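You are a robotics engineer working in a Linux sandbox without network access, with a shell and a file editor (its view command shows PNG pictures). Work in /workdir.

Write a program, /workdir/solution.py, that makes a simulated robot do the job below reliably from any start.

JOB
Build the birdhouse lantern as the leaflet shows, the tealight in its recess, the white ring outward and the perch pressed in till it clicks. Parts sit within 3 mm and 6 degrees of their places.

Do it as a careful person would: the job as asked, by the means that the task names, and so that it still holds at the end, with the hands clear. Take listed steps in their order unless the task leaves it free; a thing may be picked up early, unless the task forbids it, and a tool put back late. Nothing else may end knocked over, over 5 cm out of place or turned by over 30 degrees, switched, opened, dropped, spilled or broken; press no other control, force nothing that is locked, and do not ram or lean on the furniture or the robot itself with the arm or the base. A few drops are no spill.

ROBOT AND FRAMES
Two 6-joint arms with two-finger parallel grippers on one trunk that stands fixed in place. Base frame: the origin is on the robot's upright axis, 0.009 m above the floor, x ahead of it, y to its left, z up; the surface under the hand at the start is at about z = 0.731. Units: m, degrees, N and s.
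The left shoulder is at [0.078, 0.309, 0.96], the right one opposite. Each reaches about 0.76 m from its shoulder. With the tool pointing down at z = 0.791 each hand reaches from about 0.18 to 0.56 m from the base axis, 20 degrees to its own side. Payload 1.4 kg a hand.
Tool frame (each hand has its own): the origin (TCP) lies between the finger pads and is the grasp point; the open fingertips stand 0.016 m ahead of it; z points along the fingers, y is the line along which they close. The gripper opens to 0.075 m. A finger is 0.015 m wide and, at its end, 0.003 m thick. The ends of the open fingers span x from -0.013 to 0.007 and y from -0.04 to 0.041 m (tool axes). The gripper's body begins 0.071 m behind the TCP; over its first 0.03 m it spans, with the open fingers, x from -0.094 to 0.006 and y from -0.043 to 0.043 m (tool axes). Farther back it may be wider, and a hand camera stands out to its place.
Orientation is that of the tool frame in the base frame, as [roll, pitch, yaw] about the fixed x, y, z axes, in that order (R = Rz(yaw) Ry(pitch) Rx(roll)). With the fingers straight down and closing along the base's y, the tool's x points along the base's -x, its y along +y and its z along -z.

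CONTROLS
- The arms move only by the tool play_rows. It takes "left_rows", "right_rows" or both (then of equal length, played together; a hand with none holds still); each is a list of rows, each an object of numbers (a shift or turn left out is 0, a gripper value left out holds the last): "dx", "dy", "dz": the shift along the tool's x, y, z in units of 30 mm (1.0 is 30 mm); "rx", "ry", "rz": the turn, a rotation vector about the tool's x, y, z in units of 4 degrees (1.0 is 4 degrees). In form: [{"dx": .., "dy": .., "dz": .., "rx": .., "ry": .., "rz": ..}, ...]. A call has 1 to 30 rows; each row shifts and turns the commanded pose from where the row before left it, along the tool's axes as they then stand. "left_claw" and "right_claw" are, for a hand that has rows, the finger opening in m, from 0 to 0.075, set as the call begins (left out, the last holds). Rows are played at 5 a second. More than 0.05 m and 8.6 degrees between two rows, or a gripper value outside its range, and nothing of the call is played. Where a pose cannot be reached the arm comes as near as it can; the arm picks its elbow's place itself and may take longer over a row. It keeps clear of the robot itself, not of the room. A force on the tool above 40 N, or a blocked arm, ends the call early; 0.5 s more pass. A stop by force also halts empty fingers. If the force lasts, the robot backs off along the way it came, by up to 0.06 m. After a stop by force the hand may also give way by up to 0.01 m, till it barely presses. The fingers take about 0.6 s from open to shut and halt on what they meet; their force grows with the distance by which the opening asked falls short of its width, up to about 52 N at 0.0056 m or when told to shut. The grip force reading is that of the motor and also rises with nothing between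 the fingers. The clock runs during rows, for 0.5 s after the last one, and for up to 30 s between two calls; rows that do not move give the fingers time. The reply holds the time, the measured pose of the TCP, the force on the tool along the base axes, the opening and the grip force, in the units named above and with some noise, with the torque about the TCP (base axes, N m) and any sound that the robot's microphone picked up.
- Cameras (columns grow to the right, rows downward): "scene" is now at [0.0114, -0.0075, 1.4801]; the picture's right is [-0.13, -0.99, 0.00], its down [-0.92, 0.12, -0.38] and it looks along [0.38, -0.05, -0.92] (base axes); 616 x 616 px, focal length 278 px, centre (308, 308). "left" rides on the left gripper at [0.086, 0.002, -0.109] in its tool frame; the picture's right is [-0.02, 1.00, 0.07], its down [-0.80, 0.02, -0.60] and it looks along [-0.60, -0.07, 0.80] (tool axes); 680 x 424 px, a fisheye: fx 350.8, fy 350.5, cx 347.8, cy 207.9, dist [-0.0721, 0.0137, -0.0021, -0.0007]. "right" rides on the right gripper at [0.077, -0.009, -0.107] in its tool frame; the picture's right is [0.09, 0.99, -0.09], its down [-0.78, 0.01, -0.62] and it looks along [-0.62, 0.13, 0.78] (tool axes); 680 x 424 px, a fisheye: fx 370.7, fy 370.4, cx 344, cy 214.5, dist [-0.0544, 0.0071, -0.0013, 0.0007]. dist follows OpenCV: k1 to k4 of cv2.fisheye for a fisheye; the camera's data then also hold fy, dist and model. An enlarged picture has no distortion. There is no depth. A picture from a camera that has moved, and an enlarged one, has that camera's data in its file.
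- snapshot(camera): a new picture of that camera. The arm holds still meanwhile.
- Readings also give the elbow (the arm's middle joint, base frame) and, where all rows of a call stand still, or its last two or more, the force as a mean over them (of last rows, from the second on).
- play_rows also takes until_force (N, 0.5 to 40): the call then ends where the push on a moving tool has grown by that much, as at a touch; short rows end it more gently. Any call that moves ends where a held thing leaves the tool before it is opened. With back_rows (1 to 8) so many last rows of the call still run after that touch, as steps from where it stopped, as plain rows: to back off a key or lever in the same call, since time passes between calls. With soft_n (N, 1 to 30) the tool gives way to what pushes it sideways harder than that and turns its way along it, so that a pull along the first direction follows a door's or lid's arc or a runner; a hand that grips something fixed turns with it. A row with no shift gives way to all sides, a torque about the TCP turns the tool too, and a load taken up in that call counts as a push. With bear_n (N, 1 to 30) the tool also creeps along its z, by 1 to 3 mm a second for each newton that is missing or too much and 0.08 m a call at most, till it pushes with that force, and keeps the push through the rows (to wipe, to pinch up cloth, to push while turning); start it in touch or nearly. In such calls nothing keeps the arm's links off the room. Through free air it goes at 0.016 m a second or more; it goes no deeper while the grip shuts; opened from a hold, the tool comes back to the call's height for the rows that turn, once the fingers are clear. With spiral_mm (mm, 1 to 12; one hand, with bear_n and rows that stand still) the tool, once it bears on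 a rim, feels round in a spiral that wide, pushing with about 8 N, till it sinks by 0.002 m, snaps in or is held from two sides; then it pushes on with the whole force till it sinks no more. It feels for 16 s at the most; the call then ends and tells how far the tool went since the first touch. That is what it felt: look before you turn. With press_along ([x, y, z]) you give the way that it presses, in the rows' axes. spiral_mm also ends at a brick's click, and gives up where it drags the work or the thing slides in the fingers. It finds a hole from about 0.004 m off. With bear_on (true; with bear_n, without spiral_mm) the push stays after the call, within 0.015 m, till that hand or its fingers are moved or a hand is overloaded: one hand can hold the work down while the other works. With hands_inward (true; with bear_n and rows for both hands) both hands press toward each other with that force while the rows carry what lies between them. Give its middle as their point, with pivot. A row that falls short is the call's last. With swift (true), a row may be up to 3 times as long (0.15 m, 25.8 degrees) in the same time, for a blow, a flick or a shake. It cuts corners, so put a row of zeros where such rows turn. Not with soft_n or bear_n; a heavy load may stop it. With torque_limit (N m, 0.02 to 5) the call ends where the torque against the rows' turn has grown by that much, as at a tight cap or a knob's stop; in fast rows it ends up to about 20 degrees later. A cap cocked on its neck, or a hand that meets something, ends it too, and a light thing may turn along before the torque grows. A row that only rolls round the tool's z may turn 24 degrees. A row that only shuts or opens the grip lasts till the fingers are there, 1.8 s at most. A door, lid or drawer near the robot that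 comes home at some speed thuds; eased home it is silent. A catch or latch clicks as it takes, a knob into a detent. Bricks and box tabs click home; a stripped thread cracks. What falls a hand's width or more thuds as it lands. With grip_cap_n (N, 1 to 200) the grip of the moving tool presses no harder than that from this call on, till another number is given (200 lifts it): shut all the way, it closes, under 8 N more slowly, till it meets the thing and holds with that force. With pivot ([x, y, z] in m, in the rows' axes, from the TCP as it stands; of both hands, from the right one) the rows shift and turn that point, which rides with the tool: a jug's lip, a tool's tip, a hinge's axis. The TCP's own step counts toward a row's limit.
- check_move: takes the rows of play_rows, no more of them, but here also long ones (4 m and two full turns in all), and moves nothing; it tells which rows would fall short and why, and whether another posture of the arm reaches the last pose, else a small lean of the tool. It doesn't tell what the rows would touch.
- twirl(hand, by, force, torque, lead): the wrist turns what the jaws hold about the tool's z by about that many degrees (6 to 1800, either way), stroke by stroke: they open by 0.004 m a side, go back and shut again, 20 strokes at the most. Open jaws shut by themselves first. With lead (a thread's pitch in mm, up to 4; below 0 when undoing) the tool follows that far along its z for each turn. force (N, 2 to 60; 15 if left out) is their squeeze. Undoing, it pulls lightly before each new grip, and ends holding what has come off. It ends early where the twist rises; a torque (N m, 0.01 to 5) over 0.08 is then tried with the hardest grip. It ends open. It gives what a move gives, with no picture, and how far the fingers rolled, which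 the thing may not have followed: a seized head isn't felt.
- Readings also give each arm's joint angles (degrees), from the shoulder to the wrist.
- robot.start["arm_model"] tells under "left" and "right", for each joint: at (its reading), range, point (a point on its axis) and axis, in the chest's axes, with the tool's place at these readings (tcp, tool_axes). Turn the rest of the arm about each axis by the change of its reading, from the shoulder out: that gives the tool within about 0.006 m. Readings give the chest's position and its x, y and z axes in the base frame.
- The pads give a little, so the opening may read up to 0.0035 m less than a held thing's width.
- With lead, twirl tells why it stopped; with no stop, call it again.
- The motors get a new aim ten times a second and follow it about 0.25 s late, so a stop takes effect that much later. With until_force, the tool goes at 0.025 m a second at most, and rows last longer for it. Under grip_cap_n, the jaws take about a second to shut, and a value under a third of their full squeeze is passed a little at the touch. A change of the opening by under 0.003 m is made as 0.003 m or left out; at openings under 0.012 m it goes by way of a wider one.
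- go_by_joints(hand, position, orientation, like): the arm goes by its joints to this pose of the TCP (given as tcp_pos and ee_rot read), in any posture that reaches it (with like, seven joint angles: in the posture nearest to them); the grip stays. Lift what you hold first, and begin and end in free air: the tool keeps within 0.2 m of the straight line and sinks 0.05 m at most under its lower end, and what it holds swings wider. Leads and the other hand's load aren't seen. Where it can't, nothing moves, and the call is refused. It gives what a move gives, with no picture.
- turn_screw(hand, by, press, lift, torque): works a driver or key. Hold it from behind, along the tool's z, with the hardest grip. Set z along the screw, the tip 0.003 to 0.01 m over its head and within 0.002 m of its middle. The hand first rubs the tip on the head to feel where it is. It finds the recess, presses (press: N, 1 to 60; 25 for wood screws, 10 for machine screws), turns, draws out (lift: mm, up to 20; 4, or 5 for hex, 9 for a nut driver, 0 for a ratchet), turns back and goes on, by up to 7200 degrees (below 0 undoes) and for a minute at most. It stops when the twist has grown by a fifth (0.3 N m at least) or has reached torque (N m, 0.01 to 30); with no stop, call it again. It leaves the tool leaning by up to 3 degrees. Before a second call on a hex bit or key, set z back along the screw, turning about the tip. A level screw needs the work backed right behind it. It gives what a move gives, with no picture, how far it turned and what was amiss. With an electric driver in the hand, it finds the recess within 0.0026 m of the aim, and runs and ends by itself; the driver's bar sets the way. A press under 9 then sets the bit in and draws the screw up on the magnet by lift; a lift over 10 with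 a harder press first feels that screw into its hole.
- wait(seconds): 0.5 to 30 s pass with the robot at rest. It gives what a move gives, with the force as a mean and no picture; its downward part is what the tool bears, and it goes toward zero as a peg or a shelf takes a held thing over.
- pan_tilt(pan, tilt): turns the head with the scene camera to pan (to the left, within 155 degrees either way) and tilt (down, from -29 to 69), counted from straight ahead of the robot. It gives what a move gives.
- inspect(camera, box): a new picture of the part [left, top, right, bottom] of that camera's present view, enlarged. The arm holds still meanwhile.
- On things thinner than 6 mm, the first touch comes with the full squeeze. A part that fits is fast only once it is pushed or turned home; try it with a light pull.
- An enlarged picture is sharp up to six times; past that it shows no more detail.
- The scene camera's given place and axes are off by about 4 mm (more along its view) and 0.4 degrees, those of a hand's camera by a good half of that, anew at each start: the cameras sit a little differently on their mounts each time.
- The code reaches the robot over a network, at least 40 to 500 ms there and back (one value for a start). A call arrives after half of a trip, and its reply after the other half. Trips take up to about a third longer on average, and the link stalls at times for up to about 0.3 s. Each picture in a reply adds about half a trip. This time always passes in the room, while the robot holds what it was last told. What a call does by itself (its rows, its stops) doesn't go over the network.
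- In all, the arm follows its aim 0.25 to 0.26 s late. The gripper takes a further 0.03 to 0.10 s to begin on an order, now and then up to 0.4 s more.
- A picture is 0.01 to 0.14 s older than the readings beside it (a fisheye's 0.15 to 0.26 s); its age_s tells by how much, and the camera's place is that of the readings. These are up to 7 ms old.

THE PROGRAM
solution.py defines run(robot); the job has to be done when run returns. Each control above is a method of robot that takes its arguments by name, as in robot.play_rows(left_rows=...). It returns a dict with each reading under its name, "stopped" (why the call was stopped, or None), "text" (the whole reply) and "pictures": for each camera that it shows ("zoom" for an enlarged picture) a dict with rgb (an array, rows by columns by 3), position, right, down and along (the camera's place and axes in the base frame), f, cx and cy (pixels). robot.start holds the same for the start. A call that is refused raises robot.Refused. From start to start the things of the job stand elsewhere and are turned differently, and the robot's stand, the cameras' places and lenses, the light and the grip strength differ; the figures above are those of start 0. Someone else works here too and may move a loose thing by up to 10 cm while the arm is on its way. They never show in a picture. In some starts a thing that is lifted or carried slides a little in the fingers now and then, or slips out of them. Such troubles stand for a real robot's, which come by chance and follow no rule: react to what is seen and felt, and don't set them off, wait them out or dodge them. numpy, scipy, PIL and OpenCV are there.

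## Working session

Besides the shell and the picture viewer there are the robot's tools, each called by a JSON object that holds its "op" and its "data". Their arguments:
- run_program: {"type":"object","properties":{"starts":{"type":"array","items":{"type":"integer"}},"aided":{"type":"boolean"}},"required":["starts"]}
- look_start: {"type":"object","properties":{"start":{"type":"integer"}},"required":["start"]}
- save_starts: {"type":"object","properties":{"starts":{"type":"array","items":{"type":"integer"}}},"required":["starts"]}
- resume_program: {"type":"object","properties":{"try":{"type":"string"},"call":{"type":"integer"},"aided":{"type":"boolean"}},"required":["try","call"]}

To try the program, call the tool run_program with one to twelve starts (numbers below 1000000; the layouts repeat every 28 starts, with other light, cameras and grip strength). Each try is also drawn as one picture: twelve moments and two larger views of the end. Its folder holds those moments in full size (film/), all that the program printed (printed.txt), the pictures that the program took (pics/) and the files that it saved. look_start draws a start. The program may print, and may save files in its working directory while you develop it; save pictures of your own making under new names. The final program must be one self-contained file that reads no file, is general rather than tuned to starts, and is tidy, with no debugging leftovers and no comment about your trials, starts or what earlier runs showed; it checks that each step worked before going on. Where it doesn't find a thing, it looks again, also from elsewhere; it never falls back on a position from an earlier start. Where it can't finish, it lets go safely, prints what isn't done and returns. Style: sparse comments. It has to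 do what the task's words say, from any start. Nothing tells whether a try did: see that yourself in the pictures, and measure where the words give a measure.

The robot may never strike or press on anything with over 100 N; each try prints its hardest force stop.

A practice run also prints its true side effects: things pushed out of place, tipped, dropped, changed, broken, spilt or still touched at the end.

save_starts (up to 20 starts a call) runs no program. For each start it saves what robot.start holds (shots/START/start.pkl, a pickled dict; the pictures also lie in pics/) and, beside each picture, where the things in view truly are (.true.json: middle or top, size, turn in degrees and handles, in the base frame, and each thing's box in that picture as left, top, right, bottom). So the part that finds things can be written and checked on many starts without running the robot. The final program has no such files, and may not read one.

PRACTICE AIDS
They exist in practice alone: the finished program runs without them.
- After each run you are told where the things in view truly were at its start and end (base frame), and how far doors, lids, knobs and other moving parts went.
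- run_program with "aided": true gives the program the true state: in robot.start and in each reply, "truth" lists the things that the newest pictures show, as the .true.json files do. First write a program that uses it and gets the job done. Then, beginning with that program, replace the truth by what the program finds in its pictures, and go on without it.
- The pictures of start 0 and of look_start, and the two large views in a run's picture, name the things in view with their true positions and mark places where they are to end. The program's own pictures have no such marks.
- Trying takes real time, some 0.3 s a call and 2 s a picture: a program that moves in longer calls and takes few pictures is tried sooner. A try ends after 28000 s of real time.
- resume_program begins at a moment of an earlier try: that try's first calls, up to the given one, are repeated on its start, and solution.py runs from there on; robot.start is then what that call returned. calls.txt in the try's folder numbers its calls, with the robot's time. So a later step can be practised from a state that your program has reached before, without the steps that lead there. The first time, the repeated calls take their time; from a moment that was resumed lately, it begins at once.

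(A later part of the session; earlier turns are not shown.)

```bash
cd /workdir && sed -n 1,330p src/h_plan.py
```

```text
# ---------------------------------------------------------------- grasps

def around(a, b, step):
    return [a * np.cos(t) + b * np.sin(t) for t in np.arange(0, 360, step) * DEG]


def mirrored(*holds):
    return [((side * x, side * y, z), *rest) for (x, y, z), *rest in holds for side in ((1, -1) if x or y else (1,))]


def edgewise(x, width, heights):
    return (X, -X), mirrored(*(((x, 0, z), width, 1, 12) for z in heights))


# closing axes, and for each: the point of contact, the width there, how far the fingertips pass it (mm), and a cost
GABLE_FACES = ((Y, -Y), mirrored(((0, 0, 106), 4, 10, 0), ((0, 0, 12), 4, 10, 0.5), ((16, 0, 98), 4, 9, 0.3),
                                 ((31, 0, 91), 4, 9, 0.8), ((32, 0, 60), 4, 9, 0.5), ((32, 0, 20), 4, 9, 0.7)))
HOLDS = {
    "tealight": [(around(X, Y, 15), [((0, 0, 13), 38, 5, 0), ((0, 0, 15.5), 38, 5, 0.1), ((0, 0, 18), 38, 5, 0.3)])],
    "post": [(around(X, Y, 90), [((0, 0, 70), 20, 10, 0), ((0, 0, 56), 20, 6, 0.2), ((0, 0, 38), 20, 6, 0.5),
                                 ((0, 0, 12), 20, 6, 0.5)])],
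    "low wall": [((Y, -Y), mirrored(((0, 0, 70), 4, 9, 0), ((0, 0, 11), 4, 10, 0.5), ((14, 0, 72), 4, 8, 0.3),
                                    ((25, 0, 72), 4, 8, 0.8), ((26, 0, 40), 4, 8, 0.5), ((25, 0, 12), 4, 8, 0.7))),
                 edgewise(25.3, 21.8, (50, 54))],
    "gable wall": [GABLE_FACES, edgewise(29.2, 29.6, (70, 74))],
    "entrance wall": [GABLE_FACES, edgewise(28, 32, (70, 74))],
    "perch": [((Y, -Y), [((-32, 0, 0), 15, 5, 0)])],
    "roof": [((X, -X), mirrored(((0, 0, 69), 16, 8, 0), ((0, 38, 69), 16, 8, 2.5))),
             *((unit([(0.7 * side, 0, 1), (-0.7 * side, 0, -1)]), [((66 * side, 0, 9.7), 4.6, 8, 7)]) for side in (1, -1))],
    "bird": [((Y, -Y), [((3, 0, 29), 13, 8, 0), ((11, 0, 40), 13, 7, 0.5), ((-19, 0, 29), 13, 7, 0.8)]),
             *((unit([axis, np.negative(axis)]), [(contact, width, 9, cost), (contact, width, 4.5, cost + 2)])
               for axis, contact, width, cost in (((0.4, 0, 1), (-16, 0, 27), 15, 3), ((1, 0, -1.2), (5.4, 0, 27.6), 22, 2),
                                                  (X, (0, 0, 6.5), 13, 3)))],
}
SPARE, STANDOFF, HOVER, SHOWN, LIFT, MOST_RAISE = 0.016, 0.045, 0.022, 0.1, 0.025, 0.0032
# how deep each part goes into its place (mm), and how far it may slide home by itself (m)
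DEPTHS = {"tealight": 5.5, "post": 11, "perch": 7, "roof": 14, "bird": 10.4} | dict.fromkeys(WALLS, 80)
SLIDES = {"tealight": (0.0015, 0.003), "roof": (0.002,), "bird": (0.001,)} | dict.fromkeys(WALLS, (0, 0.01, 0.02, 0.03))


class Grasps:
    """The ways to hold a part: tool poses in its frame, with their points of contact, widths and costs.

    The last one is the present grasp of a part that is held. Those like the flops, which failed, are shunned.
    """

    def __init__(self, part, flops=()):
        turns, points = zip(*((np.column_stack([np.cross(y, z), y, z]), point) for axes, points in HOLDS[part.kind]
                              for y in axes for z in [np.eye(3)[abs(y).argmin()]] for point in points))
        turns = (np.array(turns)[:, None] @ turn(np.arange(0, 360, 10)[:, None] * DEG * Y)).reshape(-1, 3, 3)
        contacts, widths, reach, costs = (np.repeat(np.array(column, float), 36, 0) for column in zip(*points))
        contacts, widths = contacts * part.scale / 1000, widths * part.scale / 1000
        T = pose(contacts + turns[..., 2] * (reach[:, None] / 1000 - FINGERTIP) + turns[..., 0] * 0.002, turns)
        openings = widths + np.where((part.kind in WALLS) & (widths > 0.01), 0.009, SPARE)
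        middles, radii = hand_balls(openings)
        gaps = (part.at(np.eye(4)).distance(apply(T, middles)) - radii).min(1)
        k = np.flatnonzero(gaps > np.where(costs >= 2, 0.001, 0.003))
        k = np.r_[k, k[-1]]
        self.T, self.contacts, self.widths, self.openings, self.costs = T[k], contacts[k], widths[k], openings[k], costs[k]
        if part.held:
            self.T[-1], self.openings[-1] = inverse(part.seat), part.parent.opening + SPARE
            self.contacts[-1] = apply(self.T[-1], Z * 0.008)
        self.shunned = np.zeros(len(k))
        for flop in flops:
            self.shunned += 1.5 * np.exp(-norm(gap(self.T, flop) / np.repeat([0.012, 25 * DEG], 3)) ** 2)

    def skewed(self, part, k, yaw, lean):
        """Tool poses and openings for grasps that turn the part about their contacts and lean it about its foot."""
        T = skewed(part.T @ pose(R=turn(X * lean)) @ self.T[k], apply(part.T, self.contacts[k]), yaw)
        return T, np.minimum(self.openings[k] + 0.057 * abs(yaw) + 2 * abs(lean) * self.contacts[k, 2], WIDE_OPEN)

    def clashes(self, first, second):
        """The cost of two hands on the part at once, for each pair of these grasps."""
        i, j = np.meshgrid(first, second, indexing="ij")
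        across = inverse(self.T[first])[:, None] @ self.T[second]
        cost = np.where((across[..., 2, 2] < 0.3) & (norm(self.contacts[i] - self.contacts[j]) > 0.018), 0.0, np.inf)
        for T, own, other in ((across, i, j), (inverse(across), j, i)):
            k = np.isfinite(cost)
            middles, radii = hand_balls(self.openings[other[k]])
            points, half = apply(T[k], middles), self.openings[own[k], None, None] * Y / 2
            gaps = [part.distance(points - side * half, 0.06) for part, side in zip(hand_parts(0), (1, -1, 0))]
            cost[k] += shortfall((np.min(gaps, 0) - radii).min(1), 0.004, 0.016)
        return cost

    def chains(self, first, last, changes, limit):
        """Promising sequences of grasps with their costs, given the costs of starting and of ending with each."""
        if not changes:
            return [((first + last).min(), [(first + last).argmin()])]
        if first.min() + last.min() >= limit:
            return []
        a, b = (cheapest(costs, 60 // changes ** 2) for costs in (first, last + self.costs))
        if changes == 1:
            stages, cost = (a, b), first[a, None] + self.clashes(a, b)
        else:
            m = np.arange(0, len(self.T) - 1, 2)
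            stages, between = (a, m, b), (self.costs + self.shunned)[m]
            cost = (first[a, None] + self.clashes(a, m) + between)[..., None] + self.clashes(m, b)
        cost = cost + (last + self.costs)[b]
        order = np.argsort(cost, axis=None)[np.arange(1, 30) ** 2 // 3 % cost.size]
        return [(cost.flat[k], [stage[i] for stage, i in zip(stages, np.unravel_index(k, cost.shape))]) for k in order]


@functools.cache
def plain_grasps(kind, scale):
    return Grasps(Part(kind, np.eye(4), scale))


def cheapest(costs, count):
    return np.argsort(costs)[:min(np.isfinite(costs).sum(), count)]


def alike(A, B, within):
    """Whether two poses agree that closely, with a degree counting as a millimetre."""
    return norm(gap(A, B).reshape(2, 3) * [[1], [0.001 / DEG]]).max() < within


def backed(T, distance):
    """The tool drawn back from T along its fingers and upward."""
    return shifted(T, unit(Z - 1.5 * T[..., :3, 2]) * distance)


def shortfall(value, least, enough):
    """A cost that rises from 0 to 1 as the value falls from enough to least, and is endless below that."""
    return np.where(value < least, np.inf, np.clip((enough - value) / (enough - least), 0, 1) ** 2)


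def posture_cost(hand, T):
    room = joint_room(hand, T)
    cost, k = 1.5 * shortfall(room, 3 * DEG, 20 * DEG) + 3 * shortfall(room, 3 * DEG, 10 * DEG), room > 0
    cost[k] += shortfall(own_room(hand, T[k]), 0.004, 0.03)
    return cost


def way_out(seat):
    return -seat.T[:3, 0] if seat.kind == "perch" else Z


def drawn_out(seat, distance):
    """The pose of a part that is this far short of its seat."""
    return shifted(seat.T, way_out(seat) * distance)


def depth_of(part):
    return DEPTHS[part.kind] * part.scale / 1000


def entry_of(seat):
    """The point where a part passes into its place."""
    return drawn_out(seat, depth_of(seat) + 0.005)[:3, 3]


def tool_for(part, seat, distance):
    """The pose of the tool that holds the part this far short of its seat."""
    return drawn_out(seat, distance) @ inverse(part.seat)


def skewed(T, centre, angle):
    return pose(centre, turn(Z * angle)) @ shifted(T, -centre)


def swept(hand, T, shift, sag=0.0):
    """The tool T with its fingertips shifted over the bench. It turns as the arm swings and steepens as it comes nearer."""
    tip = apply(T, Z * FINGERTIP)
    a, b = ((point - arm_base(hand)) * (1, 1, 0) for point in (tip, tip + shift))
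    R = turn(np.cross(unit(a), unit(b))) @ turn(np.cross(Z, unit(a)) * (4 * (norm(a) - norm(b)) - sag)[..., None])
    return pose(tip + shift, R) @ shifted(T, -tip)


def slide_way(A, B):
    """Poses of a thing that slides over the bench from A to B."""
    return nudged(A, np.linspace(0, 1, 5)[:, None] * gap(A, B) * (1, 1, 0, 0, 0, 1))


def attitudes(heading, dip, roll):
    return Rotation.from_euler("ZYZ", np.c_[heading, 90 + dip, roll], degrees=True).as_matrix()


# ---------------------------------------------------------------- plans and routes

HANDOVER_COST, RELAY_COST, DRAG_COST, SHOVE_COST, ASTRAY_COST, STUCK_COST = 3.5, 2.5, 2.5, 3, 8, 40
RELAYED = ("tealight", "perch", "roof")
# the moves from its first place that are tried for a thing: lengths (mm), steps between their directions, and turns (degrees)
SHOVES = {"post rack": ((20, 40), 30, (9,)), "wall rack": ((20, 40, 90), 30, (10, 21, 45)), "floor": ((40, 80), 45, (22,))}
MOST_RACK_SHIFT, MOST_RACK_TURN = 0.044, 26 * DEG


@dataclasses.dataclass
class Plan:
    """How a part gets to a seat: the arm that picks it up, the grasps in turn, and where it changes hands."""

    cost: float
    part: Part
    grasps: Grasps = None
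    arm: Arm = None
    holds: tuple = ()
    meetings: tuple = ()
    skew: tuple = (0, 0)
    seat: Part = None
    slide: float = 0.0
    placing: float = 0.0


class Planner:
    def __init__(self, site):
        self.site, self.flops, self.goals, self.snags = site, [], [], collections.Counter()

    def gaps(self, arm, T, opening, things):
        """The free space around each ball of the arm with its tool at T, and the balls' radii."""
        (middles, radii), (limbs, girths) = hand_balls(opening), limb_balls(arm.hand, T)
        points, radii = np.concatenate([apply(T, middles), limbs[:, 3:]], 1), np.r_[radii, girths[3:]]
        return self.distance(points, things) - radii, radii

    def distance(self, points, things):
        found = points[..., 2] - self.site.level
        for thing in (*things, *self.site.clutter):
            found = np.minimum(found, thing.distance(points))
        return found

    def cost(self, arm, stations, opening, things):
        """The cost of each way of taking the tool through the stations: endless if out of reach or blocked."""
        cost = np.max([posture_cost(arm.hand, T) for T in stations], 0)
        crowding, opening = np.zeros(len(cost)), np.broadcast_to(opening, len(cost))
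        for T in stations:
            k = np.flatnonzero(np.isfinite(cost + crowding))
            if len(k):
                gaps, radii = self.gaps(arm, T[k], opening[k], things)
                crowding[k] = np.maximum(crowding[k], 0.7 * shortfall(gaps[:, radii < 0.005].min(1), 0.0003, 0.004)
                                         + 2.5 * shortfall(gaps[:, radii > 0.005].min(1), 0.004, 0.03))
        return cost + crowding

    def floored(self, T):
        """The tool at T, raised a little if its fingertips would meet the bench."""
        height = apply(T, FINGERTIPS)[..., 2].min(-1) - self.site.level
        return shifted(T, np.clip(0.0014 - height, 0, MOST_RAISE)[..., None] * Z)

    def approach(self, T):
        """The stations of a tool that picks something up at T, or sets it down there."""
        return [self.floored(T), backed(T, 0.02), backed(T, STANDOFF), shifted(T, Z * LIFT)]

    def skews(self, part):
        """The turns and leans that the shutting fingers may give a part, with their costs. A rack turns along."""
        most, rate = {"tealight": (0, 0), "bird": (20, 0.6), "post": (15, 0.3)}.get(part.kind, (30, 0.3))
        yaws, leans = np.arange(-most, most + 1, 5) * DEG, [0]
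        if part.home is not None:
            yaws = [0]
        elif part.parent:
            turned = gap(self.site.first_places[part.parent].T, part.parent.T)[5]
            yaws = yaws[(yaws == 0) | (abs(turned + yaws) < MOST_RACK_TURN)]
            if part.kind in WALLS:
                leans += [side * SLOT_PLAY - part.T[2, 1] for side in (1, -1)]
        return sorted((abs(yaw) / DEG * rate + 8 * abs(lean), (yaw, lean)) for yaw in yaws for lean in leans)

    def picks(self, arm, part, grasps):
        """For each grasp, the cost of picking the part up with it, and the skew that brings it into reach."""
        costs, skews = np.full(len(grasps.T), np.inf), np.zeros((len(grasps.T), 2))
        if part.held:
            costs[-1] = 0 if part.parent is arm else np.inf
            return costs, skews
        for extra, skew in self.skews(part):
            k = np.flatnonzero((costs > extra) & (extra < costs.min() + 4))
            T, openings = grasps.skewed(part, k, *skew)
            cost = extra + self.cost(arm, self.approach(T), openings, self.site.standing)
            better = cost < costs[k]
            costs[k[better]], skews[k[better]] = cost[better], skew
        return costs + grasps.costs + grasps.shunned, skews

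    def places(self, arm, seats, grasps, things):
        """For each grasp, the cost of putting the part in the best of the seats, that seat, and how far it slides."""
        ways, perch = list(itertools.product(seats, SLIDES.get(seats[0].kind, (0,)))), seats[0].kind == "perch"
        costs = np.full((len(ways), len(grasps.T)), np.inf)
        for cost, (seat, slide) in zip(costs, ways):
            k = np.flatnonzero(costs.min(0) > 60 * slide + 0.3)
            T, above = (drawn_out(seat, d) @ grasps.T[k] for d in (slide, depth_of(seat) + HOVER))
            sight = unit(apply(T, arm.lens.seat[:3, 3]) - seat.origin)
            stations = [T, above, backed(T, 0.035)] + [shifted(above, Z * SHOWN)] * perch
            cost[k] = (self.cost(arm, stations, grasps.openings[k] - 0.004, things) + 60 * slide + 0.6 * (1 + T[:, 2, 2])
                       + (6 * (sight @ way_out(seat) < 0.3) if perch else shortfall(norm(sight[:, :2]), -0.1, 0.35)))
        if perch and np.isfinite(costs.min()):
            way, k = np.unravel_index(costs.argmin(), costs.shape)
            costs += self.backing(arm.other, seats[0], [*things, arm.at(ways[way][0].T @ grasps.T[k])])[0]
        return costs.min(0) + grasps.shunned, [ways[k] for k in costs.argmin(0)]

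    def touches(self, arm, R, points, way, things):
        """Poses that set the shut fingertips on the points in these attitudes to push that way, with their costs."""
        tips = apply(pose(R=R), FINGERTIPS)
        T = pose(points - tips[np.arange(len(R)), (tips @ way).argmax(1)], R)
        stations = [shifted(T, -way * d) for d in (0.004, HOVER)]
        return self.cost(arm, stations, 0, things) + 0.7 * shortfall(R[:, :, 2] @ way, 0.1, 1) ** 0.5, T

    def backing(self, arm, seat, things):
        """The cost and the pose of setting the shut fingers against the house right behind the perch."""
        R = attitudes(*grid(range(0, 360, 10), range(5, 81, 10), range(0, 360, 20)).T)
        costs, T = self.touches(arm, R[R[:, :, 2] @ way_out(seat) > 0.1], seat.place((0.088, 0, 0)), way_out(seat), things)
        return costs.min(), T[costs.argmin()]

    def handover(self, giver, grasps, first, second):
        """The cost of handing the part from one grasp to the other, and the giving tool's pose for it."""
        taker, across = giver.other, inverse(grasps.T[first]) @ grasps.T[second]
        T = meeting_poses(giver.hand)
        cost = posture_cost(giver.hand, T) + posture_cost(taker.hand, T @ across)
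        cost[apply(T @ across, -WRIST_TO_TCP)[:, 1] * SIDE[taker.hand] < 0.07] = np.inf
        T = T[cheapest(cost, 12)]
        cost = sum(self.cost(arm, [tool, tool @ pose(-Z * STANDOFF)], grasps.openings[k], self.site.standing)
                   for arm, tool, k in ((giver, T, first), (taker, T @ across, second)))
        return (cost.min(), T[cost.argmin()]) if len(T) else (np.inf, None)

    def roomy(self, part, poses):
        """For each pose, whether the part would lie over the bench and clear of all else."""
        points = apply(poses, part.shape.bulk * part.scale)
        free = self.site.on_bench(points[:, ::5]).all(1)
        for thing in self.site.things + self.site.clutter:
            if thing is not part:
                free[free] = thing.distance(points[free]).min(1) > 0.013
        return free

    def relay(self, part, grasps, picks, places):
        """The plan to set the part down where it can best be taken anew, with the cost of its whole way."""
        things, rest = [t for t in self.site.things if t is not part], resting(part.kind, part.scale)[0]
        x, y, yaw = grid(np.arange(0.26, 0.57, 0.05), np.arange(-0.4, 0.41, 0.05), np.arange(0, 360, 30) * DEG).T
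        spots = pose(np.c_[x, y, 0 * x + self.site.level], turn(yaw[:, None] * Z)) @ rest
        spots = spots[self.roomy(part, spots)]
        middles, radii = hand_balls(grasps.openings)
        heights = (apply(rest @ grasps.T, middles)[..., 2] - radii).min(1)

        def visits(ways, drop=0.0):
            """For each spot, the cheapest of these grasps there: its cost, its arm and its number."""
            blocked, above = np.where(heights + drop < -MOST_RAISE, np.inf, 0), shifted(spots, Z * drop)
            options = [(costs[k], arm, k) for arm, costs in ways.items() for k in cheapest(costs + blocked, 5)]
```

```bash
cd /workdir && sed -n 330,603p src/h_plan.py
```

```text
            options = [(costs[k], arm, k) for arm, costs in ways.items() for k in cheapest(costs + blocked, 5)]
            table = np.array([np.full(len(spots), np.inf)] + [
                cost + self.cost(arm, self.approach(above @ grasps.T[k])[::2], grasps.openings[k], things)
                for cost, arm, k in options])
            return table.min(0), [([None] + options)[i] for i in table.argmin(0)]

        down, choices = visits({arm: costs for arm, (costs, _) in picks.items()}, 0.006 * part.held)
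        total = RELAY_COST + down + visits({arm: costs + grasps.costs for arm, (costs, _) in places.items()})[0]
        if not np.isfinite(total).any():
            return Plan(np.inf, part)
        _, arm, k = choices[total.argmin()]
        return Plan(total.min(), part, grasps, arm, [k], (), picks[arm][1][k], part.at(spots[total.argmin()]))

    def free_place(self, arm):
        """A place on the bench where the arm can lay its load as it holds it."""
        part, things = arm.load, self.site.standing
        options = grid(np.arange(0.26, 0.57, 0.05), np.arange(-0.4, 0.41, 0.05), range(-60, 61, 30), (50, 70, 90), (-90, 0, 90))
        T = pose(options[:, :3] * (1, 1, 0), attitudes(*options[:, 2:].T))
        points, (middles, radii) = apply(T @ part.seat, part.shape.points * part.scale), hand_balls(arm.opening + SPARE)
        rise = self.site.level - np.minimum(points[..., 2].min(1), (apply(T, middles)[..., 2] - radii).min(1) - 0.005)
        T = shifted(T, rise[:, None] * Z)
        cost = 40 * (points[..., 2].mean(1) + rise) + 20 * ~self.roomy(part, T @ part.seat)
        cost += self.cost(arm, self.approach(T), arm.opening + SPARE, things)
        if not np.isfinite(cost.min()):
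            raise Trouble(f"there is no place for the {part.kind}")
        return part.at(T[cost.argmin()] @ part.seat)

    def plan(self, part, grasps, picks, places):
        """The cheapest way to the seat: straight there, by way of the bench, or changing hands once or twice."""
        best = Plan(np.inf, part)
        for changes, arm in itertools.product(range(1 if part.kind in RELAYED[:2] else 3), self.site.arms):
            (first, skews), (last, ways) = picks[arm], places[arm.other if changes == 1 else arm]
            for cost, holds in grasps.chains(first + HANDOVER_COST * changes, last, changes, best.cost):
                if cost >= best.cost - 0.2:
                    break
                pairs = zip((arm, arm.other), holds, holds[1:])
                meetings = [self.handover(giver, grasps, a, b) for giver, a, b in pairs]
                cost += sum(extra for extra, _ in meetings)
                if cost < best.cost:
                    best = Plan(cost, part, grasps, arm, holds, [T for _, T in meetings], skews[holds[0]], *ways[holds[-1]])
        picking, placing = (min(costs.min() for costs, _ in ways.values()) for ways in (picks, places))
        if part.kind in RELAYED and best.cost > picking + placing + RELAY_COST:
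            best = min(best, self.relay(part, grasps, picks, places), key=lambda plan: plan.cost)
        return dataclasses.replace(best, placing=placing)

    def plans(self, parts, seat_groups):
        """A table of plans for taking each of these like parts to each group of seats."""
        grasps, arms = Grasps(parts[0], self.flops), self.site.arms
        things = [thing for thing in self.site.things if [thing] != parts]
        picks = [{arm: self.picks(arm, part, grasps) for arm in arms} for part in parts]
        places = [{arm: self.places(arm, seats, grasps, things) for arm in arms} for seats in seat_groups]
        return [[self.plan(part, grasps, pick, place) for place in places] for part, pick in zip(parts, picks)]

    def shifts(self, part):
        """The shifts by which a part can slide over the bench."""
        shifts = np.array([length * way for length in np.arange(0.03, 0.19, 0.03) for way in around(X, Y, 15)])
        points = part.place(part.shape.points)[:, None] + shifts * np.linspace(0, 1, 8)[:, None, None, None]
        others = [thing for thing in self.site.things if thing is not part] + self.site.clutter
        gaps = np.min([thing.distance(points) for thing in others], (0, 2))
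        return shifts[(gaps.min(0) >= np.minimum(gaps[0], 0.004)) & self.site.on_bench(part.middle + shifts)]

    def purchase(self, part, way, R, on_top):
        """Where fingertips in these attitudes touch down to slide a part that way, and the cost of that.

        The tealight is pressed beside and beyond its flame, since it tips if pressed near its leading edge.
        """
        if not on_top:
            line = np.linspace(part.middle, part.middle - 0.12 * way, 61)
            return np.r_[line[part.distance(line) < 0.009][-1, :2], self.site.level], 0
        if part.kind == "tealight":
            heading = unit(R[:, :, 2] * (1, 1, 0))
            out = unit(heading - np.cross(Z, heading) * np.sign(R[:, 2, 1:2]))
            return part.place(Z * 0.0186) + 0.0125 * out, 2 * shortfall(-out @ way, 0.2, 1)
        points = part.place(part.shape.points)
        return points[(points[:, 2] - 0.1 * norm(points - part.middle + 0.006 * way)).argmax()], 0

    def drag(self, part, shift, rather_on_top):
        """The cost of sliding a part with the shut fingers, the arm, its first pose and the force to press with."""
        R = attitudes(*grid(range(-90, 91, 8), range(20, 81, 4), range(0, 360, 15)).T)
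        options, others = [], [thing for thing in self.site.things if thing is not part]
        for arm, on_top in itertools.product(self.site.arms, (False, True)):
            points, extra = self.purchase(part, unit(shift), R, on_top)
            costs, T = self.touches(arm, R, points, -Z, self.site.things)
            costs += extra + 3 * (on_top != rather_on_top)
            if len(k := cheapest(costs, 150)):
                costs, T = costs[k], T[k]
                lenses = apply(T, arm.lens.seat[:3, 3])
                costs += 6 * np.any([thing.hides(part.middle + 0 * lenses, lenses) for thing in others], 0)
                for share, sag in itertools.product((0, 0.3, 0.6, 1), (0, 4 * DEG * on_top)):
                    cost = self.cost(arm, [shifted(swept(arm.hand, T, share * shift, sag), Z * 0.004)], 0, others)
                    costs += np.minimum(cost, 20 if sag else np.inf) / 10
                options.append((costs.min(), arm, T[costs.argmin()], 8 if on_top else 0))
        return min(options, key=lambda option: option[0], default=(np.inf, None, None, 0))

    def astray(self, rack):
        step = gap(self.site.first_places[rack].T, rack.T)
        return abs(step[5]) > MOST_RACK_TURN or norm(step[:3]) > MOST_RACK_SHIFT

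    def strain(self, part):
        """The cost of picking a part up, which is higher where few grasps will do."""
        costs = np.sort([self.picks(arm, part, plain_grasps(part.kind, part.scale))[0] for arm in self.site.arms], None)
        return min(np.minimum(costs[:4], costs[0] + 8).mean(), STUCK_COST)

    def burden(self, rack, kind, limit):
        """The cost of emptying a rack, parts of that kind first, as far as it is under the limit.

        A rack that is far from its first place should go back while there is still a part to grip it by.
        """
        parts = sorted((part for part in self.site.parts if part.parent is rack), key=lambda part: -part.origin[0])
        total = self.astray(rack) * ASTRAY_COST * (1 if parts[1:] else 3)
        for part in parts:
            if total < limit:
                total += self.strain(part) * (1 if part.kind == kind else 0.7)
        return total

    def handles(self, root):
        """Plans for gripping the posts and walls that stand in a thing, in groups."""
        for part, arm in itertools.product(self.site.riders(root), self.site.arms):
            if part.kind in ("post", *WALLS):
                grasps = plain_grasps(part.kind, part.scale)
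                costs, skews = self.picks(arm, part, grasps)
                if len(best := cheapest(costs, 60)):
                    yield [Plan(costs[k] + 2 * (part.kind == "post"), part, grasps, arm, [k], (), skews[k]) for k in best]

    def best_handle(self, root, way, handles):
        """The plan for taking the root along the way by the best of the handles."""
        best, home = Plan(np.inf, root), root.seat
        for plans in handles:
            part, grasps, k = plans[0].part, plans[0].grasps, [plan.holds[0] for plan in plans]
            costs = np.array([plan.cost for plan in plans])
            for root.seat in way[2::2]:
                stations = self.approach(part.T @ grasps.T[k])[::2]
                costs += self.cost(plans[0].arm, stations, grasps.openings[k], self.site.things) / 2
            root.seat = home
            if costs.min() < best.cost:
                best = dataclasses.replace(plans[costs.argmin()], cost=costs.min(), seat=root.at(way[-1]))
        return best

    def stands_firm(self, root, T):
        """Whether the thing would have support to every side of its middle at T."""
        feet = apply(T, root.shape.edges[root.shape.edges[:, 0, 2] < 0.001, 0] * root.scale)
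        feet = feet[self.site.on_bench(feet, 0.02)] - T[:3, 3]
        return np.inner(feet, around(X, Y, 20)).max(0, initial=0).min() > 0.02

    def in_way(self, root, way):
        """The things that the root would meet if it slid along the way."""
        others = [thing for thing in self.site.things if root not in thing.chain] + self.site.clutter
        gaps = np.min([thing.distance(apply(way, root.shape.points * root.scale)) for thing in others], 2)
        return {others[k].chain[-1] for k in np.flatnonzero(gaps.min(1) < min(gaps[:, 0].min(), 0.004))}

    def shove(self, root, burden, movable):
        """The plan for sliding a rack or the floor over the bench, if that lessens the burden enough."""
        first, home, handles = self.site.first_places.get(root, root).T, root.seat, list(self.handles(root))
        (lengths, fan, yaws), best, choice = SHOVES[root.kind], burden(np.inf) - SHOVE_COST, None
        shifts = [0 * X] + [length / 1000 * way for length in lengths for way in around(X, Y, fan)]
        goals = [shifted(first @ upright(0 * Z, yaw * DEG), shift)
                 for shift in shifts for yaw in np.r_[0, yaws, np.negative(yaws)]]
        efforts = [norm(gap(home, T) * np.repeat([20, 2], 3)) + 4 * sum(alike(T, old, 0.004) for old in self.goals) ** 2
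                   for T in goals]
        for effort, goal in sorted(zip(efforts, goals), key=lambda entry: entry[0]):
            way = slide_way(home, goal)
            if effort < best and self.stands_firm(root, goal) and (blockers := self.in_way(root, way)) <= movable:
                effort += sum(SHOVE_COST + len(self.site.riders(thing)) for thing in blockers)
                with self.site.without(blockers):
                    root.seat = way[-1]
                    cost, root.seat = effort + burden(best - effort), home
                    if cost < best and cost + (plan := self.best_handle(root, way, handles)).cost / 3 < best:
                        best, choice = cost + plan.cost / 3, plan
        return choice

    def escapes(self, arm, q, strays):
        """The posture q, others with the hand higher, nearer, drawn back or swung out, and so many roomy ones."""
        tool, (swing, lift) = tool_at(arm.hand, q), np.eye(6)[:2] * DEG
        inward = unit((arm_base(arm.hand) - tool[:3, 3]) * (1, 1, 0))
        poses = shifted(tool, np.array([5 * Z, 11 * Z, 16 * Z, 6 * Z + 8 * inward, 14 * (Z + inward), -8 * tool[:3, 2]]) / 100)
        postures = [q, *joints_of(arm.hand, poses[joint_room(arm.hand, poses) > 0])[0], q - 15 * lift, q - 35 * lift,
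                    q + (25 * SIDE[arm.hand] - 0.3 * q[0] / DEG) * swing]
        if strays:
            steps = np.random.default_rng(0).normal(0, 16 * DEG, (400, 6))
            steps = steps[joint_room(arm.hand, tool_at(arm.hand, q + steps)) > 0]
            room = [self.clearance(arm, tool_at(arm.hand, q + share * steps)) - 0.04 * share for share in (0.15, 0.4, 0.7, 1)]
            postures += list(q + steps[cheapest(-np.min(room, 0), strays)])
        return postures

    def ways(self, arm, start, goal):
        """Sequences of postures from start to goal, the plain and short ones first."""
        for strays in (0, 6):
            ways = [np.array([start, a, b, goal])
                    for a, b in itertools.product(self.escapes(arm, start, strays), self.escapes(arm, goal, strays))]
            ways += [np.array([start, a, (a + b) / 2 - np.eye(6)[1] * 30 * DEG, b, goal]) for _, a, b, _ in ways]
            yield from sorted(ways, key=lambda way: norm(np.diff(way, axis=0) * (1, 1, 1, 0.5, 0.5, 0.2)).sum())

    def route(self, arm, T):
        """Commanded poses that take the tool to T clear of everything. After a snag, the shortest ways are left out."""
        trials, ends = [], [joints_of(arm.hand, read)[0] for read in (arm.aim, arm.setting(T))]
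        for way in itertools.islice(self.ways(arm, *ends), 10 * self.snags[arm], None):
            path = joint_path(arm.hand, way)
            trials.append((self.safety(arm, path, T), path))
            if trials[-1][0] > 0:
                break
        safety, path = best_first(trials)[0]
        if safety < -0.02:
            raise Trouble(f"no clear way for the {arm.hand} hand")
        return path[1:]

    def clearance(self, arm, T):
        """The free space around the arm and its load for each pose of its tool."""
        things = [thing for thing in self.site.things if thing is not arm.load] + [arm.other]
        gaps = np.minimum(self.gaps(arm, T, arm.opening, things)[0].min(1), own_room(arm.hand, T))
        if arm.load:
            points = apply(T @ arm.load.seat, arm.load.shape.points * arm.load.scale)
            gaps = np.minimum(gaps, self.distance(points, things).min(1))
        return gaps

    def safety(self, arm, path, end):
        """By how much the path keeps more than the wanted distance, which is less near its ends."""
        dense = np.concatenate([nudged(path[:-1], gap(path[:-1], path[1:]) * t)[:, None] for t in (0, 0.5)], 1)
        dense = np.concatenate([dense.reshape(-1, 4, 4), path[-1:]])
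        T = nudged(dense, np.linspace(gap(path[0], arm.T), gap(path[-1], end), len(dense)))
        gaps = self.clearance(arm, T)
        travelled = np.r_[0, np.cumsum(norm(gap(T[:-1], T[1:]) * np.repeat([1, 0.06], 3)))]
        first, last = np.minimum(gaps, 0.7 * gaps)[[0, -1]]
        wanted = np.minimum(first + 0.15 * travelled, last + 0.15 * (travelled[-1] - travelled))
        wanted = np.minimum(wanted - 0.003, 0.03)
        return (gaps - wanted).min() - 0.02 * (gaps < np.minimum(wanted, 0.003)).any()

    def lookout(self, arm, focus, stations):
        """A pose out of the other arm's way from which the arm's camera sees the focus."""
        side, eye = SIDE[arm.hand], self.site.head.origin
        swing, out, up, veer, roll = grid(np.arange(0, 81, 16) * DEG * side, (0.17, 0.24, 0.32), (-0.04, 0.02, 0.09),
                                          (-0.5, 0, 0.5), np.arange(0, 360, 30) * DEG).T
        points = arm_base(arm.hand) + np.c_[out * np.cos(swing), out * np.sin(swing), up]
        z = unit(focus - points)
        y = unit(np.cross(Z, z))
        R = np.stack([np.cross(y, z), y, z], -1) @ turn(roll[:, None] * Z) @ turn(veer[:, None] * X + 0.35 * Y)
        T = np.concatenate([[arm.T], pose(points, R)])
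        cost = posture_cost(arm.hand, T) + 2 * norm(T[:, :3, 3] - focus) + np.r_[-0.4, abs(veer)]
        sight = unit(apply(inverse(T), focus) - arm.lens.seat[:3, 3])
        cost += 5 * ((sight[:, 0] < -0.5) | (sight[:, 0] > -0.12) | (sight[:, 2] < 0.75))
        T, cost = T[np.isfinite(cost)], cost[np.isfinite(cost)]
        lenses = apply(T, arm.lens.seat[:3, 3])
        cost += np.any([part.hides(focus + 0 * lenses, lenses) for part in self.site.parts], 0)
        middles, radii = hand_balls(WIDE_OPEN)
        few, (limbs, girths) = (radii > 0.005) | (np.arange(len(radii)) % 5 == 0), limb_balls(arm.hand, T)
        points, radii = np.concatenate([apply(T, middles[few]), limbs[:, 4:]], 1), np.r_[radii[few], girths[4:]]
        others = np.concatenate([apply(stations, middles[few]), limb_balls(arm.other.hand, stations)[0][:, 7:]], 1)
        cost += 4 * shortfall((KDTree(others.reshape(-1, 3)).query(points)[0] - radii).min(1), 0.06, 0.16)
        cost += 3 * shortfall((self.distance(points, self.site.things) - radii).min(1), 0.02, 0.045)
        for ray in unit(np.r_[stations[:, :3, 3], [focus]] - eye):
            cost += 0.6 * shortfall((norm(np.cross(points - eye, ray)) - radii).min(1) + 0.05, 0, 0.12)
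        if not np.isfinite(cost.min()):
            raise Trouble(f"no free place for the {arm.hand} hand")
        return T[cost.argmin()]


@functools.cache
def meeting_poses(hand):
    """Tool poses at which this hand can offer a part to the other."""
    side = SIDE[hand]
    options = grid((0.32, 0.4), [0], (0.96, 1.03), np.arange(20, 140, 20) * -side, range(-20, 61, 20), range(0, 360, 30))
    T = pose(options[:, :3], attitudes(*options[:, 3:].T))
    return T[(posture_cost(hand, T) < 0.5) & (apply(T, -WRIST_TO_TCP)[:, 1] * side > 0.07)]


def joint_path(hand, postures):
    """Tool poses along straight lines between the postures, no farther apart than a row may be."""
    path = [tool_at(hand, postures[:1])]
    for a, b in zip(postures, postures[1:]):
        poses = tool_at(hand, np.linspace(a, b, 13))
        steps = gap(poses[:-1], poses[1:]) * 12
        count = int(np.ceil(max(norm(steps[:, :3]).max() / 0.04, norm(steps[:, 3:]).max() / (7.5 * DEG)) - 1e-6))
        if count:
            path.append(tool_at(hand, np.linspace(a, b, count + 1)[1:]))
    return np.concatenate(path + [tool_at(hand, postures[-1:])])
```

```bash
cd /workdir && sed -n 1,330p src/i_job.py
```

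```text
# ---------------------------------------------------------------- the job

ORDER = ("tealight", "post", "low wall", "entrance wall", "gable wall", "perch", "roof", "bird")
TIPS = {"post": [(0, 0, -11)], "low wall": [(-34, 0, 0), (34, 0, 0)], "gable wall": [(-42, 0, 0), (42, 0, 0)],
        "entrance wall": [(-42, 0, 0), (42, 0, 0)], "roof": [(0, -42, 53), (0, 42, 53)], "perch": [(7, 0, 0)]}
PECKS = np.array([(0, 0)] * 4 + [(0, 1), (0, -1), (1, 0), (-1, 0), (0, 0), (0, 0), (0, 2), (0, -2)]) * 0.0006
MOST_SETBACKS, MOST_REPEATS, MOST_DRAGS, MOST_PUSH = 30, 6, 10, 31


def squeeze_for(part):
    return 6 if part.kind == "tealight" else 200


def tips_of(part):
    """The points of a part that go into its place first."""
    return np.array(TIPS.get(part.kind, [(0, 0, 0)])) * part.scale / 1000


def draggable(part):
    return not (part.parent or part.askew or part.kind in ("post", "bird") and lean_of(part.T) < 45 * DEG)


def sits_in(part):
    miss = gap(part.home, part.seat)
    return norm(miss[:3]) < 0.0026 and norm(miss[3:] * (1, 1, part.kind != "tealight")) < 6 * DEG


class Job:
    def __init__(self, robot):
        self.site = Site(robot)
        self.planner, self.mishaps = Planner(self.site), (Trouble, robot.Refused, ValueError)
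        self.order, self.floor, self.front, self.hold = list(ORDER), None, 0, None
        self.drags, self.hunts = collections.Counter(), collections.Counter()

    # ---- where things belong

    def seats(self, kind):
        """The places for parts of that kind, each as the group of its equally good seats."""
        front, (wall,), (roof,) = self.front, self.site.all_of("entrance wall"), self.site.all_of("roof")
        parent = {"perch": wall, "bird": roof}.get(kind, self.floor)
        spots = {
            "tealight": [[(0, 0, 10.5, yaw) for yaw in range(0, 360, 45)]],
            "post": [[(x, y, 16, 180 + 90 * k)] for k, (x, y) in enumerate(SOCKETS)],
            "low wall": [[(x, 0, 16, yaw) for yaw in (90, -90)] for x in (50, -50)],
            "entrance wall": [[(0, 42 * front, 16, 90 + 90 * front)]],
            "gable wall": [[(0, -42 * front, 16, yaw) for yaw in (0, 180)]],
            "perch": [[(0, -2, 40, 90)]],
            "roof": [[(0, 0, 87.3, yaw) for yaw in (0, 180)]],
            "bird": [[(0, 0, 63.8, 0 if wall.T[:3, 0] @ roof.T[:3, 0] > 0 else 180)]],
        }[kind]
        rolls = pose(R=turn(np.arange(0, 360, 60 if kind == "perch" else 360)[:, None] * DEG * X))
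        return [[Part(kind, spot(*place, parent.scale) @ roll, parent.scale, parent) for place in group for roll in rolls]
                for group in spots]

    def house(self):
        return self.site.riders(self.floor)

    def loose(self, kind):
        return [part for part in self.site.all_of(kind) if self.floor not in part.chain]

    def free_seats(self, kind):
        return [group for group in self.seats(kind)
                if all(norm(part.origin - group[0].origin) > 0.01 for part in self.house() if part.kind == kind)]

    def next_plan(self, kind):
        loose, free = self.loose(kind), self.free_seats(kind)
        table = self.planner.plans([p for p in loose if p.held] or [p for p in loose if not p.lost] or loose, free)
        matchings = [[row[k] for row, k in zip(table, order)] for order in itertools.permutations(range(len(free)), len(table))]
        return min(min(matchings, key=lambda plans: sum(min(p.cost, 15) for p in plans)), key=lambda p: p.cost)

    def rehearse(self, front, limit=np.inf):
        """The cost of the last steps with the entrance on that side of the floor, as far as it is under the limit."""
        self.front, total = front, 0
        before = [(part, part.parent, part.seat) for part in self.site.parts]
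        for kind in self.order[3:]:
            if total < limit:
                plan = self.next_plan(kind)
                total += min(plan.cost, STUCK_COST, plan.placing + (8 if draggable(plan.part) else np.inf))
            (part,), seat = self.site.all_of(kind), self.seats(kind)[0][0]
            part.parent, part.seat = seat.parent, seat.seat
        for part, parent, seat in before:
            part.parent, part.seat = parent, seat
        self.front = 0
        return total

    # ---- moving and taking

    def travel(self, arm, T):
        if norm(gap(arm.T, T)) > 0.002:
            if arm.play(self.planner.route(arm, T))["stopped"] or not alike(arm.T, T, 0.03):
                self.planner.snags[arm] += 1
                raise Trouble(f"the {arm.hand} arm met something on its way")
            self.planner.snags[arm] = 0
            arm.aim = nudged(arm.aim, 0.3 * gap(arm.aim, arm.read))

    def make_way(self, arm, focus, stations):
        """Sends the other hand to where it can watch the focus while this one goes through the stations."""
        self.travel(arm.other, self.planner.lookout(arm.other, focus, np.array([arm.T, *stations])))

    def park(self):
        for arm in sorted(self.site.arms, key=lambda arm: -arm.origin[2]):
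            swing, lift = (35, -5) if arm.load else (82, -20)
            self.travel(arm, tool_at(arm.hand, np.array([swing * SIDE[arm.hand], lift, -2 - lift, -20, 0, 0]) * DEG))

    def close_in(self, arm, part):
        """Looks at a part that the arm is about to touch. Any wall in a rack may have come to lean the other way."""
        if part.held:
            seen = self.site.look([part], self.site.arms, False, [part])
        else:
            group = self.site.riders(part.chain[-1])
            seen = self.site.look(group, [arm], True, [p for p in group if p is part or p.kind in WALLS and p.home is None])
            if part.parent and seen.get(part.chain[-1], 1) < LIKELY:
                raise Trouble(f"the {part.chain[-1].kind} is not where it was")
        if seen.get(part, 0) < SEEN:
            self.miss(part, f"the {part.kind} is not where it was")

    def miss(self, part, reason):
        if part.held:
            self.hunts[part] += 1
        elif part.kind in RESTS:
            part.lose()
        raise Trouble(reason)

    def clasp(self, arm, part, grasps, k, skew):
        """Brings the open fingers round the part and shuts them."""
        def goal(short=0.0):
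            T = self.planner.floored(grasps.skewed(part, k, *skew)[0])
            return T @ pose(-Z * short) if held else backed(T, short)

        held, yaw, opening, self.hold = part.held, skew[0], grasps.skewed(part, k, *skew)[1], grasps.T[k]
        if opening < arm.opening:
            arm.grip(opening)
        self.travel(arm, goal(STANDOFF))
        arm.grip(opening)
        planned = goal()
        self.close_in(arm, part)
        in_reach = alike(arm.T, goal(STANDOFF), 0.025) and min(joint_room(arm.hand, goal(d)) for d in (0, 0.025)) > DEG
        clashing = held and self.planner.gaps(arm, goal()[None], opening, [arm.other])[0].min() < 0.001
        if clashing or not in_reach or skew[1] and not alike(planned, goal(), 0.006):
            raise Surprise(f"the {part.kind} has shifted")
        arm.move(goal(0.025))
        self.site.look([part], self.site.arms if held else [arm], False)
        arm.steer(goal())
        if abs(yaw) > 6 * DEG:
            arm.grip(0, 7)
        arm.grip(0, squeeze_for(part))
        narrowest = 0.003 if part.kind == "bird" else max(grasps.widths[k] - 0.0045, 0.001)
        if not narrowest < arm.opening < grasps.widths[k] + 0.004 + 0.03 * abs(yaw):
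            self.miss(part, f"the fingers missed the {part.kind}")
        if part.kind in WALLS and not held:
            part.chain[-1].put(skewed(part.chain[-1].T, apply(part.T, grasps.contacts[k]), yaw))

    def take(self, arm, part, grasps, k, skew=(0, 0)):
        self.clasp(arm, part, grasps, k, skew)
        part.lodge(arm, inverse(self.planner.floored(part.T @ self.hold)) @ part.T)
        self.hunts[part] = 0

    def lift(self, arm, part):
        """Raises the part clear of where it stood, also if it hangs lower in the hand than planned."""
        height = part.corners[:, 2].min() + LIFT
        arm.move(shifted(arm.T, Z * LIFT), 0.007)
        for seat, *_ in self.seats(part.kind):
            self.draw_back(arm, seat)
        try:
            self.check_hold(arm)
        finally:
            if (short := height - part.corners[:, 2].min()) > 0.005:
                arm.move(shifted(arm.T, Z * min(short, LIFT)), 0.007)

    def fetch(self, plan):
        """Picks the part up and passes it on as planned. Gives the arm that then holds it."""
        arm, part, grasps = plan.arm, plan.part, plan.grasps
        self.hold = grasps.T[plan.holds[0]]
        if part.parent is not arm:
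            places = [part] if plan.meetings else [part, plan.seat]
            self.make_way(arm, entry_of(plan.seat), [place.T @ self.hold for place in places])
            self.take(arm, part, grasps, plan.holds[0], plan.skew)
            self.lift(arm, part)
        for k, meeting in zip(plan.holds[1:], plan.meetings):
            self.make_way(arm, meeting[:3, 3], [meeting])
            self.travel(arm, meeting)
            self.take(arm.other, part, grasps, k)
            arm.grip(arm.opening + SPARE)
            arm.move(arm.T @ pose(-Z * STANDOFF))
            arm = arm.other
            self.check_hold(arm)
        return arm

    def check_hold(self, arm, setting=()):
        """Finds how the part sits in the hand: by its own camera, or by all of them in a setting of other parts."""
        part = arm.load
        seen = self.site.look([*setting, part], self.site.arms if setting else [arm], bool(setting), [part])
        if seen.get(part, 1) < SEEN or not alike(inverse(part.seat), self.hold, 0.01):
            raise Surprise(f"the {part.kind} does not sit in the hand as planned")

    # ---- rearranging

    def shove(self, plan):
        """Slides a thing over the bench, gripping a part that stands in it."""
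        arm, part, root = plan.arm, plan.part, plan.part.chain[-1]
        grip = inverse(root.T) @ part.T @ plan.grasps.T[plan.holds[0]]
        self.make_way(arm, root.middle, slide_way(root.T, plan.seat.T) @ grip)
        self.clasp(arm, part, plan.grasps, plan.holds[0], plan.skew)
        start = arm.T
        for T in slide_way(root.T, plan.seat.T)[1:] @ inverse(root.T) @ start:
            arm.move(T, 0.003)
        root.put(slide_way(root.T, arm.T @ inverse(start) @ root.T)[-1])
        arm.play([nudged(arm.aim, 0.7 * gap(arm.aim, arm.read))])
        arm.grip(arm.opening + SPARE)
        arm.move(backed(arm.T, STANDOFF))
        self.review()

    def rearrange(self, root, burden, bearable, movable=frozenset()):
        """Shoves a thing to where the coming steps are easier, or first a movable one out of its way. Tells whether it did."""
        if self.drags[root] >= MOST_DRAGS or any(arm.load for arm in self.site.arms) or burden(np.inf) < bearable:
            return False
        if not (plan := self.planner.shove(root, burden, movable)):
            return False
        way = slide_way(root.T, plan.seat.T)
        if blockers := self.planner.in_way(root, way):
            thing, points = blockers.pop(), apply(way, root.shape.points * root.scale)
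            moved = (self.shelve(thing) if thing.kind == "roof"
                     else self.rearrange(thing, lambda _: STUCK_COST * (thing.distance(points).min() < 0.018), 1))
            return moved or self.rearrange(root, burden, bearable, movable - {thing})
        self.drags[root] += 1
        self.planner.goals.append(plan.seat.T)
        self.shove(plan)
        return True

    def shelve(self, roof):
        """Lays the roof on the post rack, if that is empty and in reach. Tells whether it did."""
        (rack,) = self.site.all_of("post rack")
        seats = [Part("roof", spot(x, y, 16, yaw, rack.scale), rack.scale, rack)
                 for x, y, yaw in grid((0, -15, 15), (0, -15, 15), (0, 180))]
        with self.site.without({rack}):
            seats = list(itertools.compress(seats, self.planner.roomy(roof, np.array([seat.T for seat in seats]))))
        if self.loose("post") or not seats or not np.isfinite((plan := self.planner.plans([roof], [seats])[0][0]).cost):
            return False
        self.carry_out(plan)
        return True

    def set_down(self, arm, place):
        part = arm.load
        self.make_way(arm, place.origin, [place.T @ self.hold])
        self.travel(arm, shifted(place.T, Z * HOVER) @ inverse(part.seat))
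        self.check_hold(arm, [self.floor])
        self.release(arm, place)
        self.close_in(arm, part)

    def release(self, arm, place):
        arm.steer(shifted(place.T, Z * 0.006) @ inverse(arm.load.seat))
        arm.move(shifted(place.T, -Z * 0.002) @ inverse(arm.load.seat), 0.002)
        arm.load.lodge(place.parent, place.seat)
        arm.grip(arm.opening + SPARE)
        arm.move(backed(arm.T, STANDOFF))

    def lay_aside(self, arm):
        """Lays the arm's load on the bench however it hangs in the fingers."""
        part, place = arm.load, self.planner.free_place(arm)
        above = shifted(place.T, Z * HOVER) @ inverse(part.seat)
        self.make_way(arm, place.origin, [above])
        self.travel(arm, shifted(above, Z * 0.02))
        if arm.move(shifted(above, Z * (0.006 - HOVER)), 0.004, until_force=12)["stopped"]:
            place = part.at(shifted(part.T, Z * 0.002))
        self.release(arm, place)
        part.lose()

    def drag(self, arm, part, T, shift, force):
        """Slides a part over the bench with the shut fingers, which press down with that force."""
        start = part.middle
        self.make_way(arm, part.middle, [T, swept(arm.hand, T, shift)])
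        arm.grip(0)
        self.travel(arm, shifted(T, Z * HOVER))
        for height in (0.008, 0.002):
            self.close_in(arm, part)
            arm.steer(shifted(T, part.middle - start + Z * height))
        lead = lead_for(arm.hand, arm.read, -force * Z) - np.r_[Z, 0 * Z] * 0.003
        arm.play(nudged(arm.aim, np.linspace(0.2, 1, 5)[:, None] * lead))
        arm.play(swept(arm.hand, arm.aim, np.linspace(0, 1, 30)[:, None] * shift))
        arm.play(nudged(arm.aim, np.linspace(0.2, 1, 5)[:, None] * gap(arm.aim, shifted(arm.read, Z * HOVER))))
        part.lodge(None, shifted(part.seat, shift))
        self.review()

    def bring_nearer(self, plan):
        """Slides the part to where it is easier to take. Tells whether there was such a place."""
        part, planner = plan.part, self.planner
        if not draggable(part) or plan.cost <= plan.placing + DRAG_COST + 1 or self.drags[part] >= MOST_DRAGS:
            return False
        home, grasps, rather_on_top = part.seat, Grasps(part), part.kind == "tealight" or self.drags[part] % 2 == 1

        def after(shift, cost):
            part.seat = shifted(home, shift)
            result, part.seat = cost(), home
            return result + 10 * norm(shift)

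        def picking():
            return min(planner.picks(arm, part, grasps)[0].min() for arm in self.site.arms)

        best, choice = plan.cost - 1, None
        for shift in sorted(planner.shifts(part), key=lambda shift: after(shift, picking))[:8]:
            cost = DRAG_COST + after(shift, lambda: self.next_plan(part.kind).cost)
            if cost > best + 1:
                break
            for share, more in ((1, 0), (0.5, DRAG_COST)):
                if cost + more < best:
                    extra, arm, T, force = planner.drag(part, share * shift, rather_on_top)
                    if cost + more + extra / 2 < best:
                        best, choice = cost + more + extra / 2, (arm, part, T, share * shift, force)
        if choice:
            self.drags[part] += 1
            self.drag(*choice)
        return bool(choice)

    def put_back(self, rack):
        """Slides an empty rack toward its first place. Tells whether it did."""
        away = rack.origin - self.site.first_places[rack].origin
        shifts = [shift for shift in self.planner.shifts(rack) if norm(away + shift) < norm(away) - 0.015]
        for shift in sorted(shifts, key=lambda shift: norm(away + shift) + 0.7 * norm(shift))[:8]:
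            cost, arm, T, force = self.planner.drag(rack, shift, self.drags[rack] < MOST_DRAGS)
            if np.isfinite(cost):
                self.drags[rack] += 1
                self.drag(arm, rack, T, shift, force)
                return True
        return False

    # ---- putting in

    def aim_for(self, seat):
```

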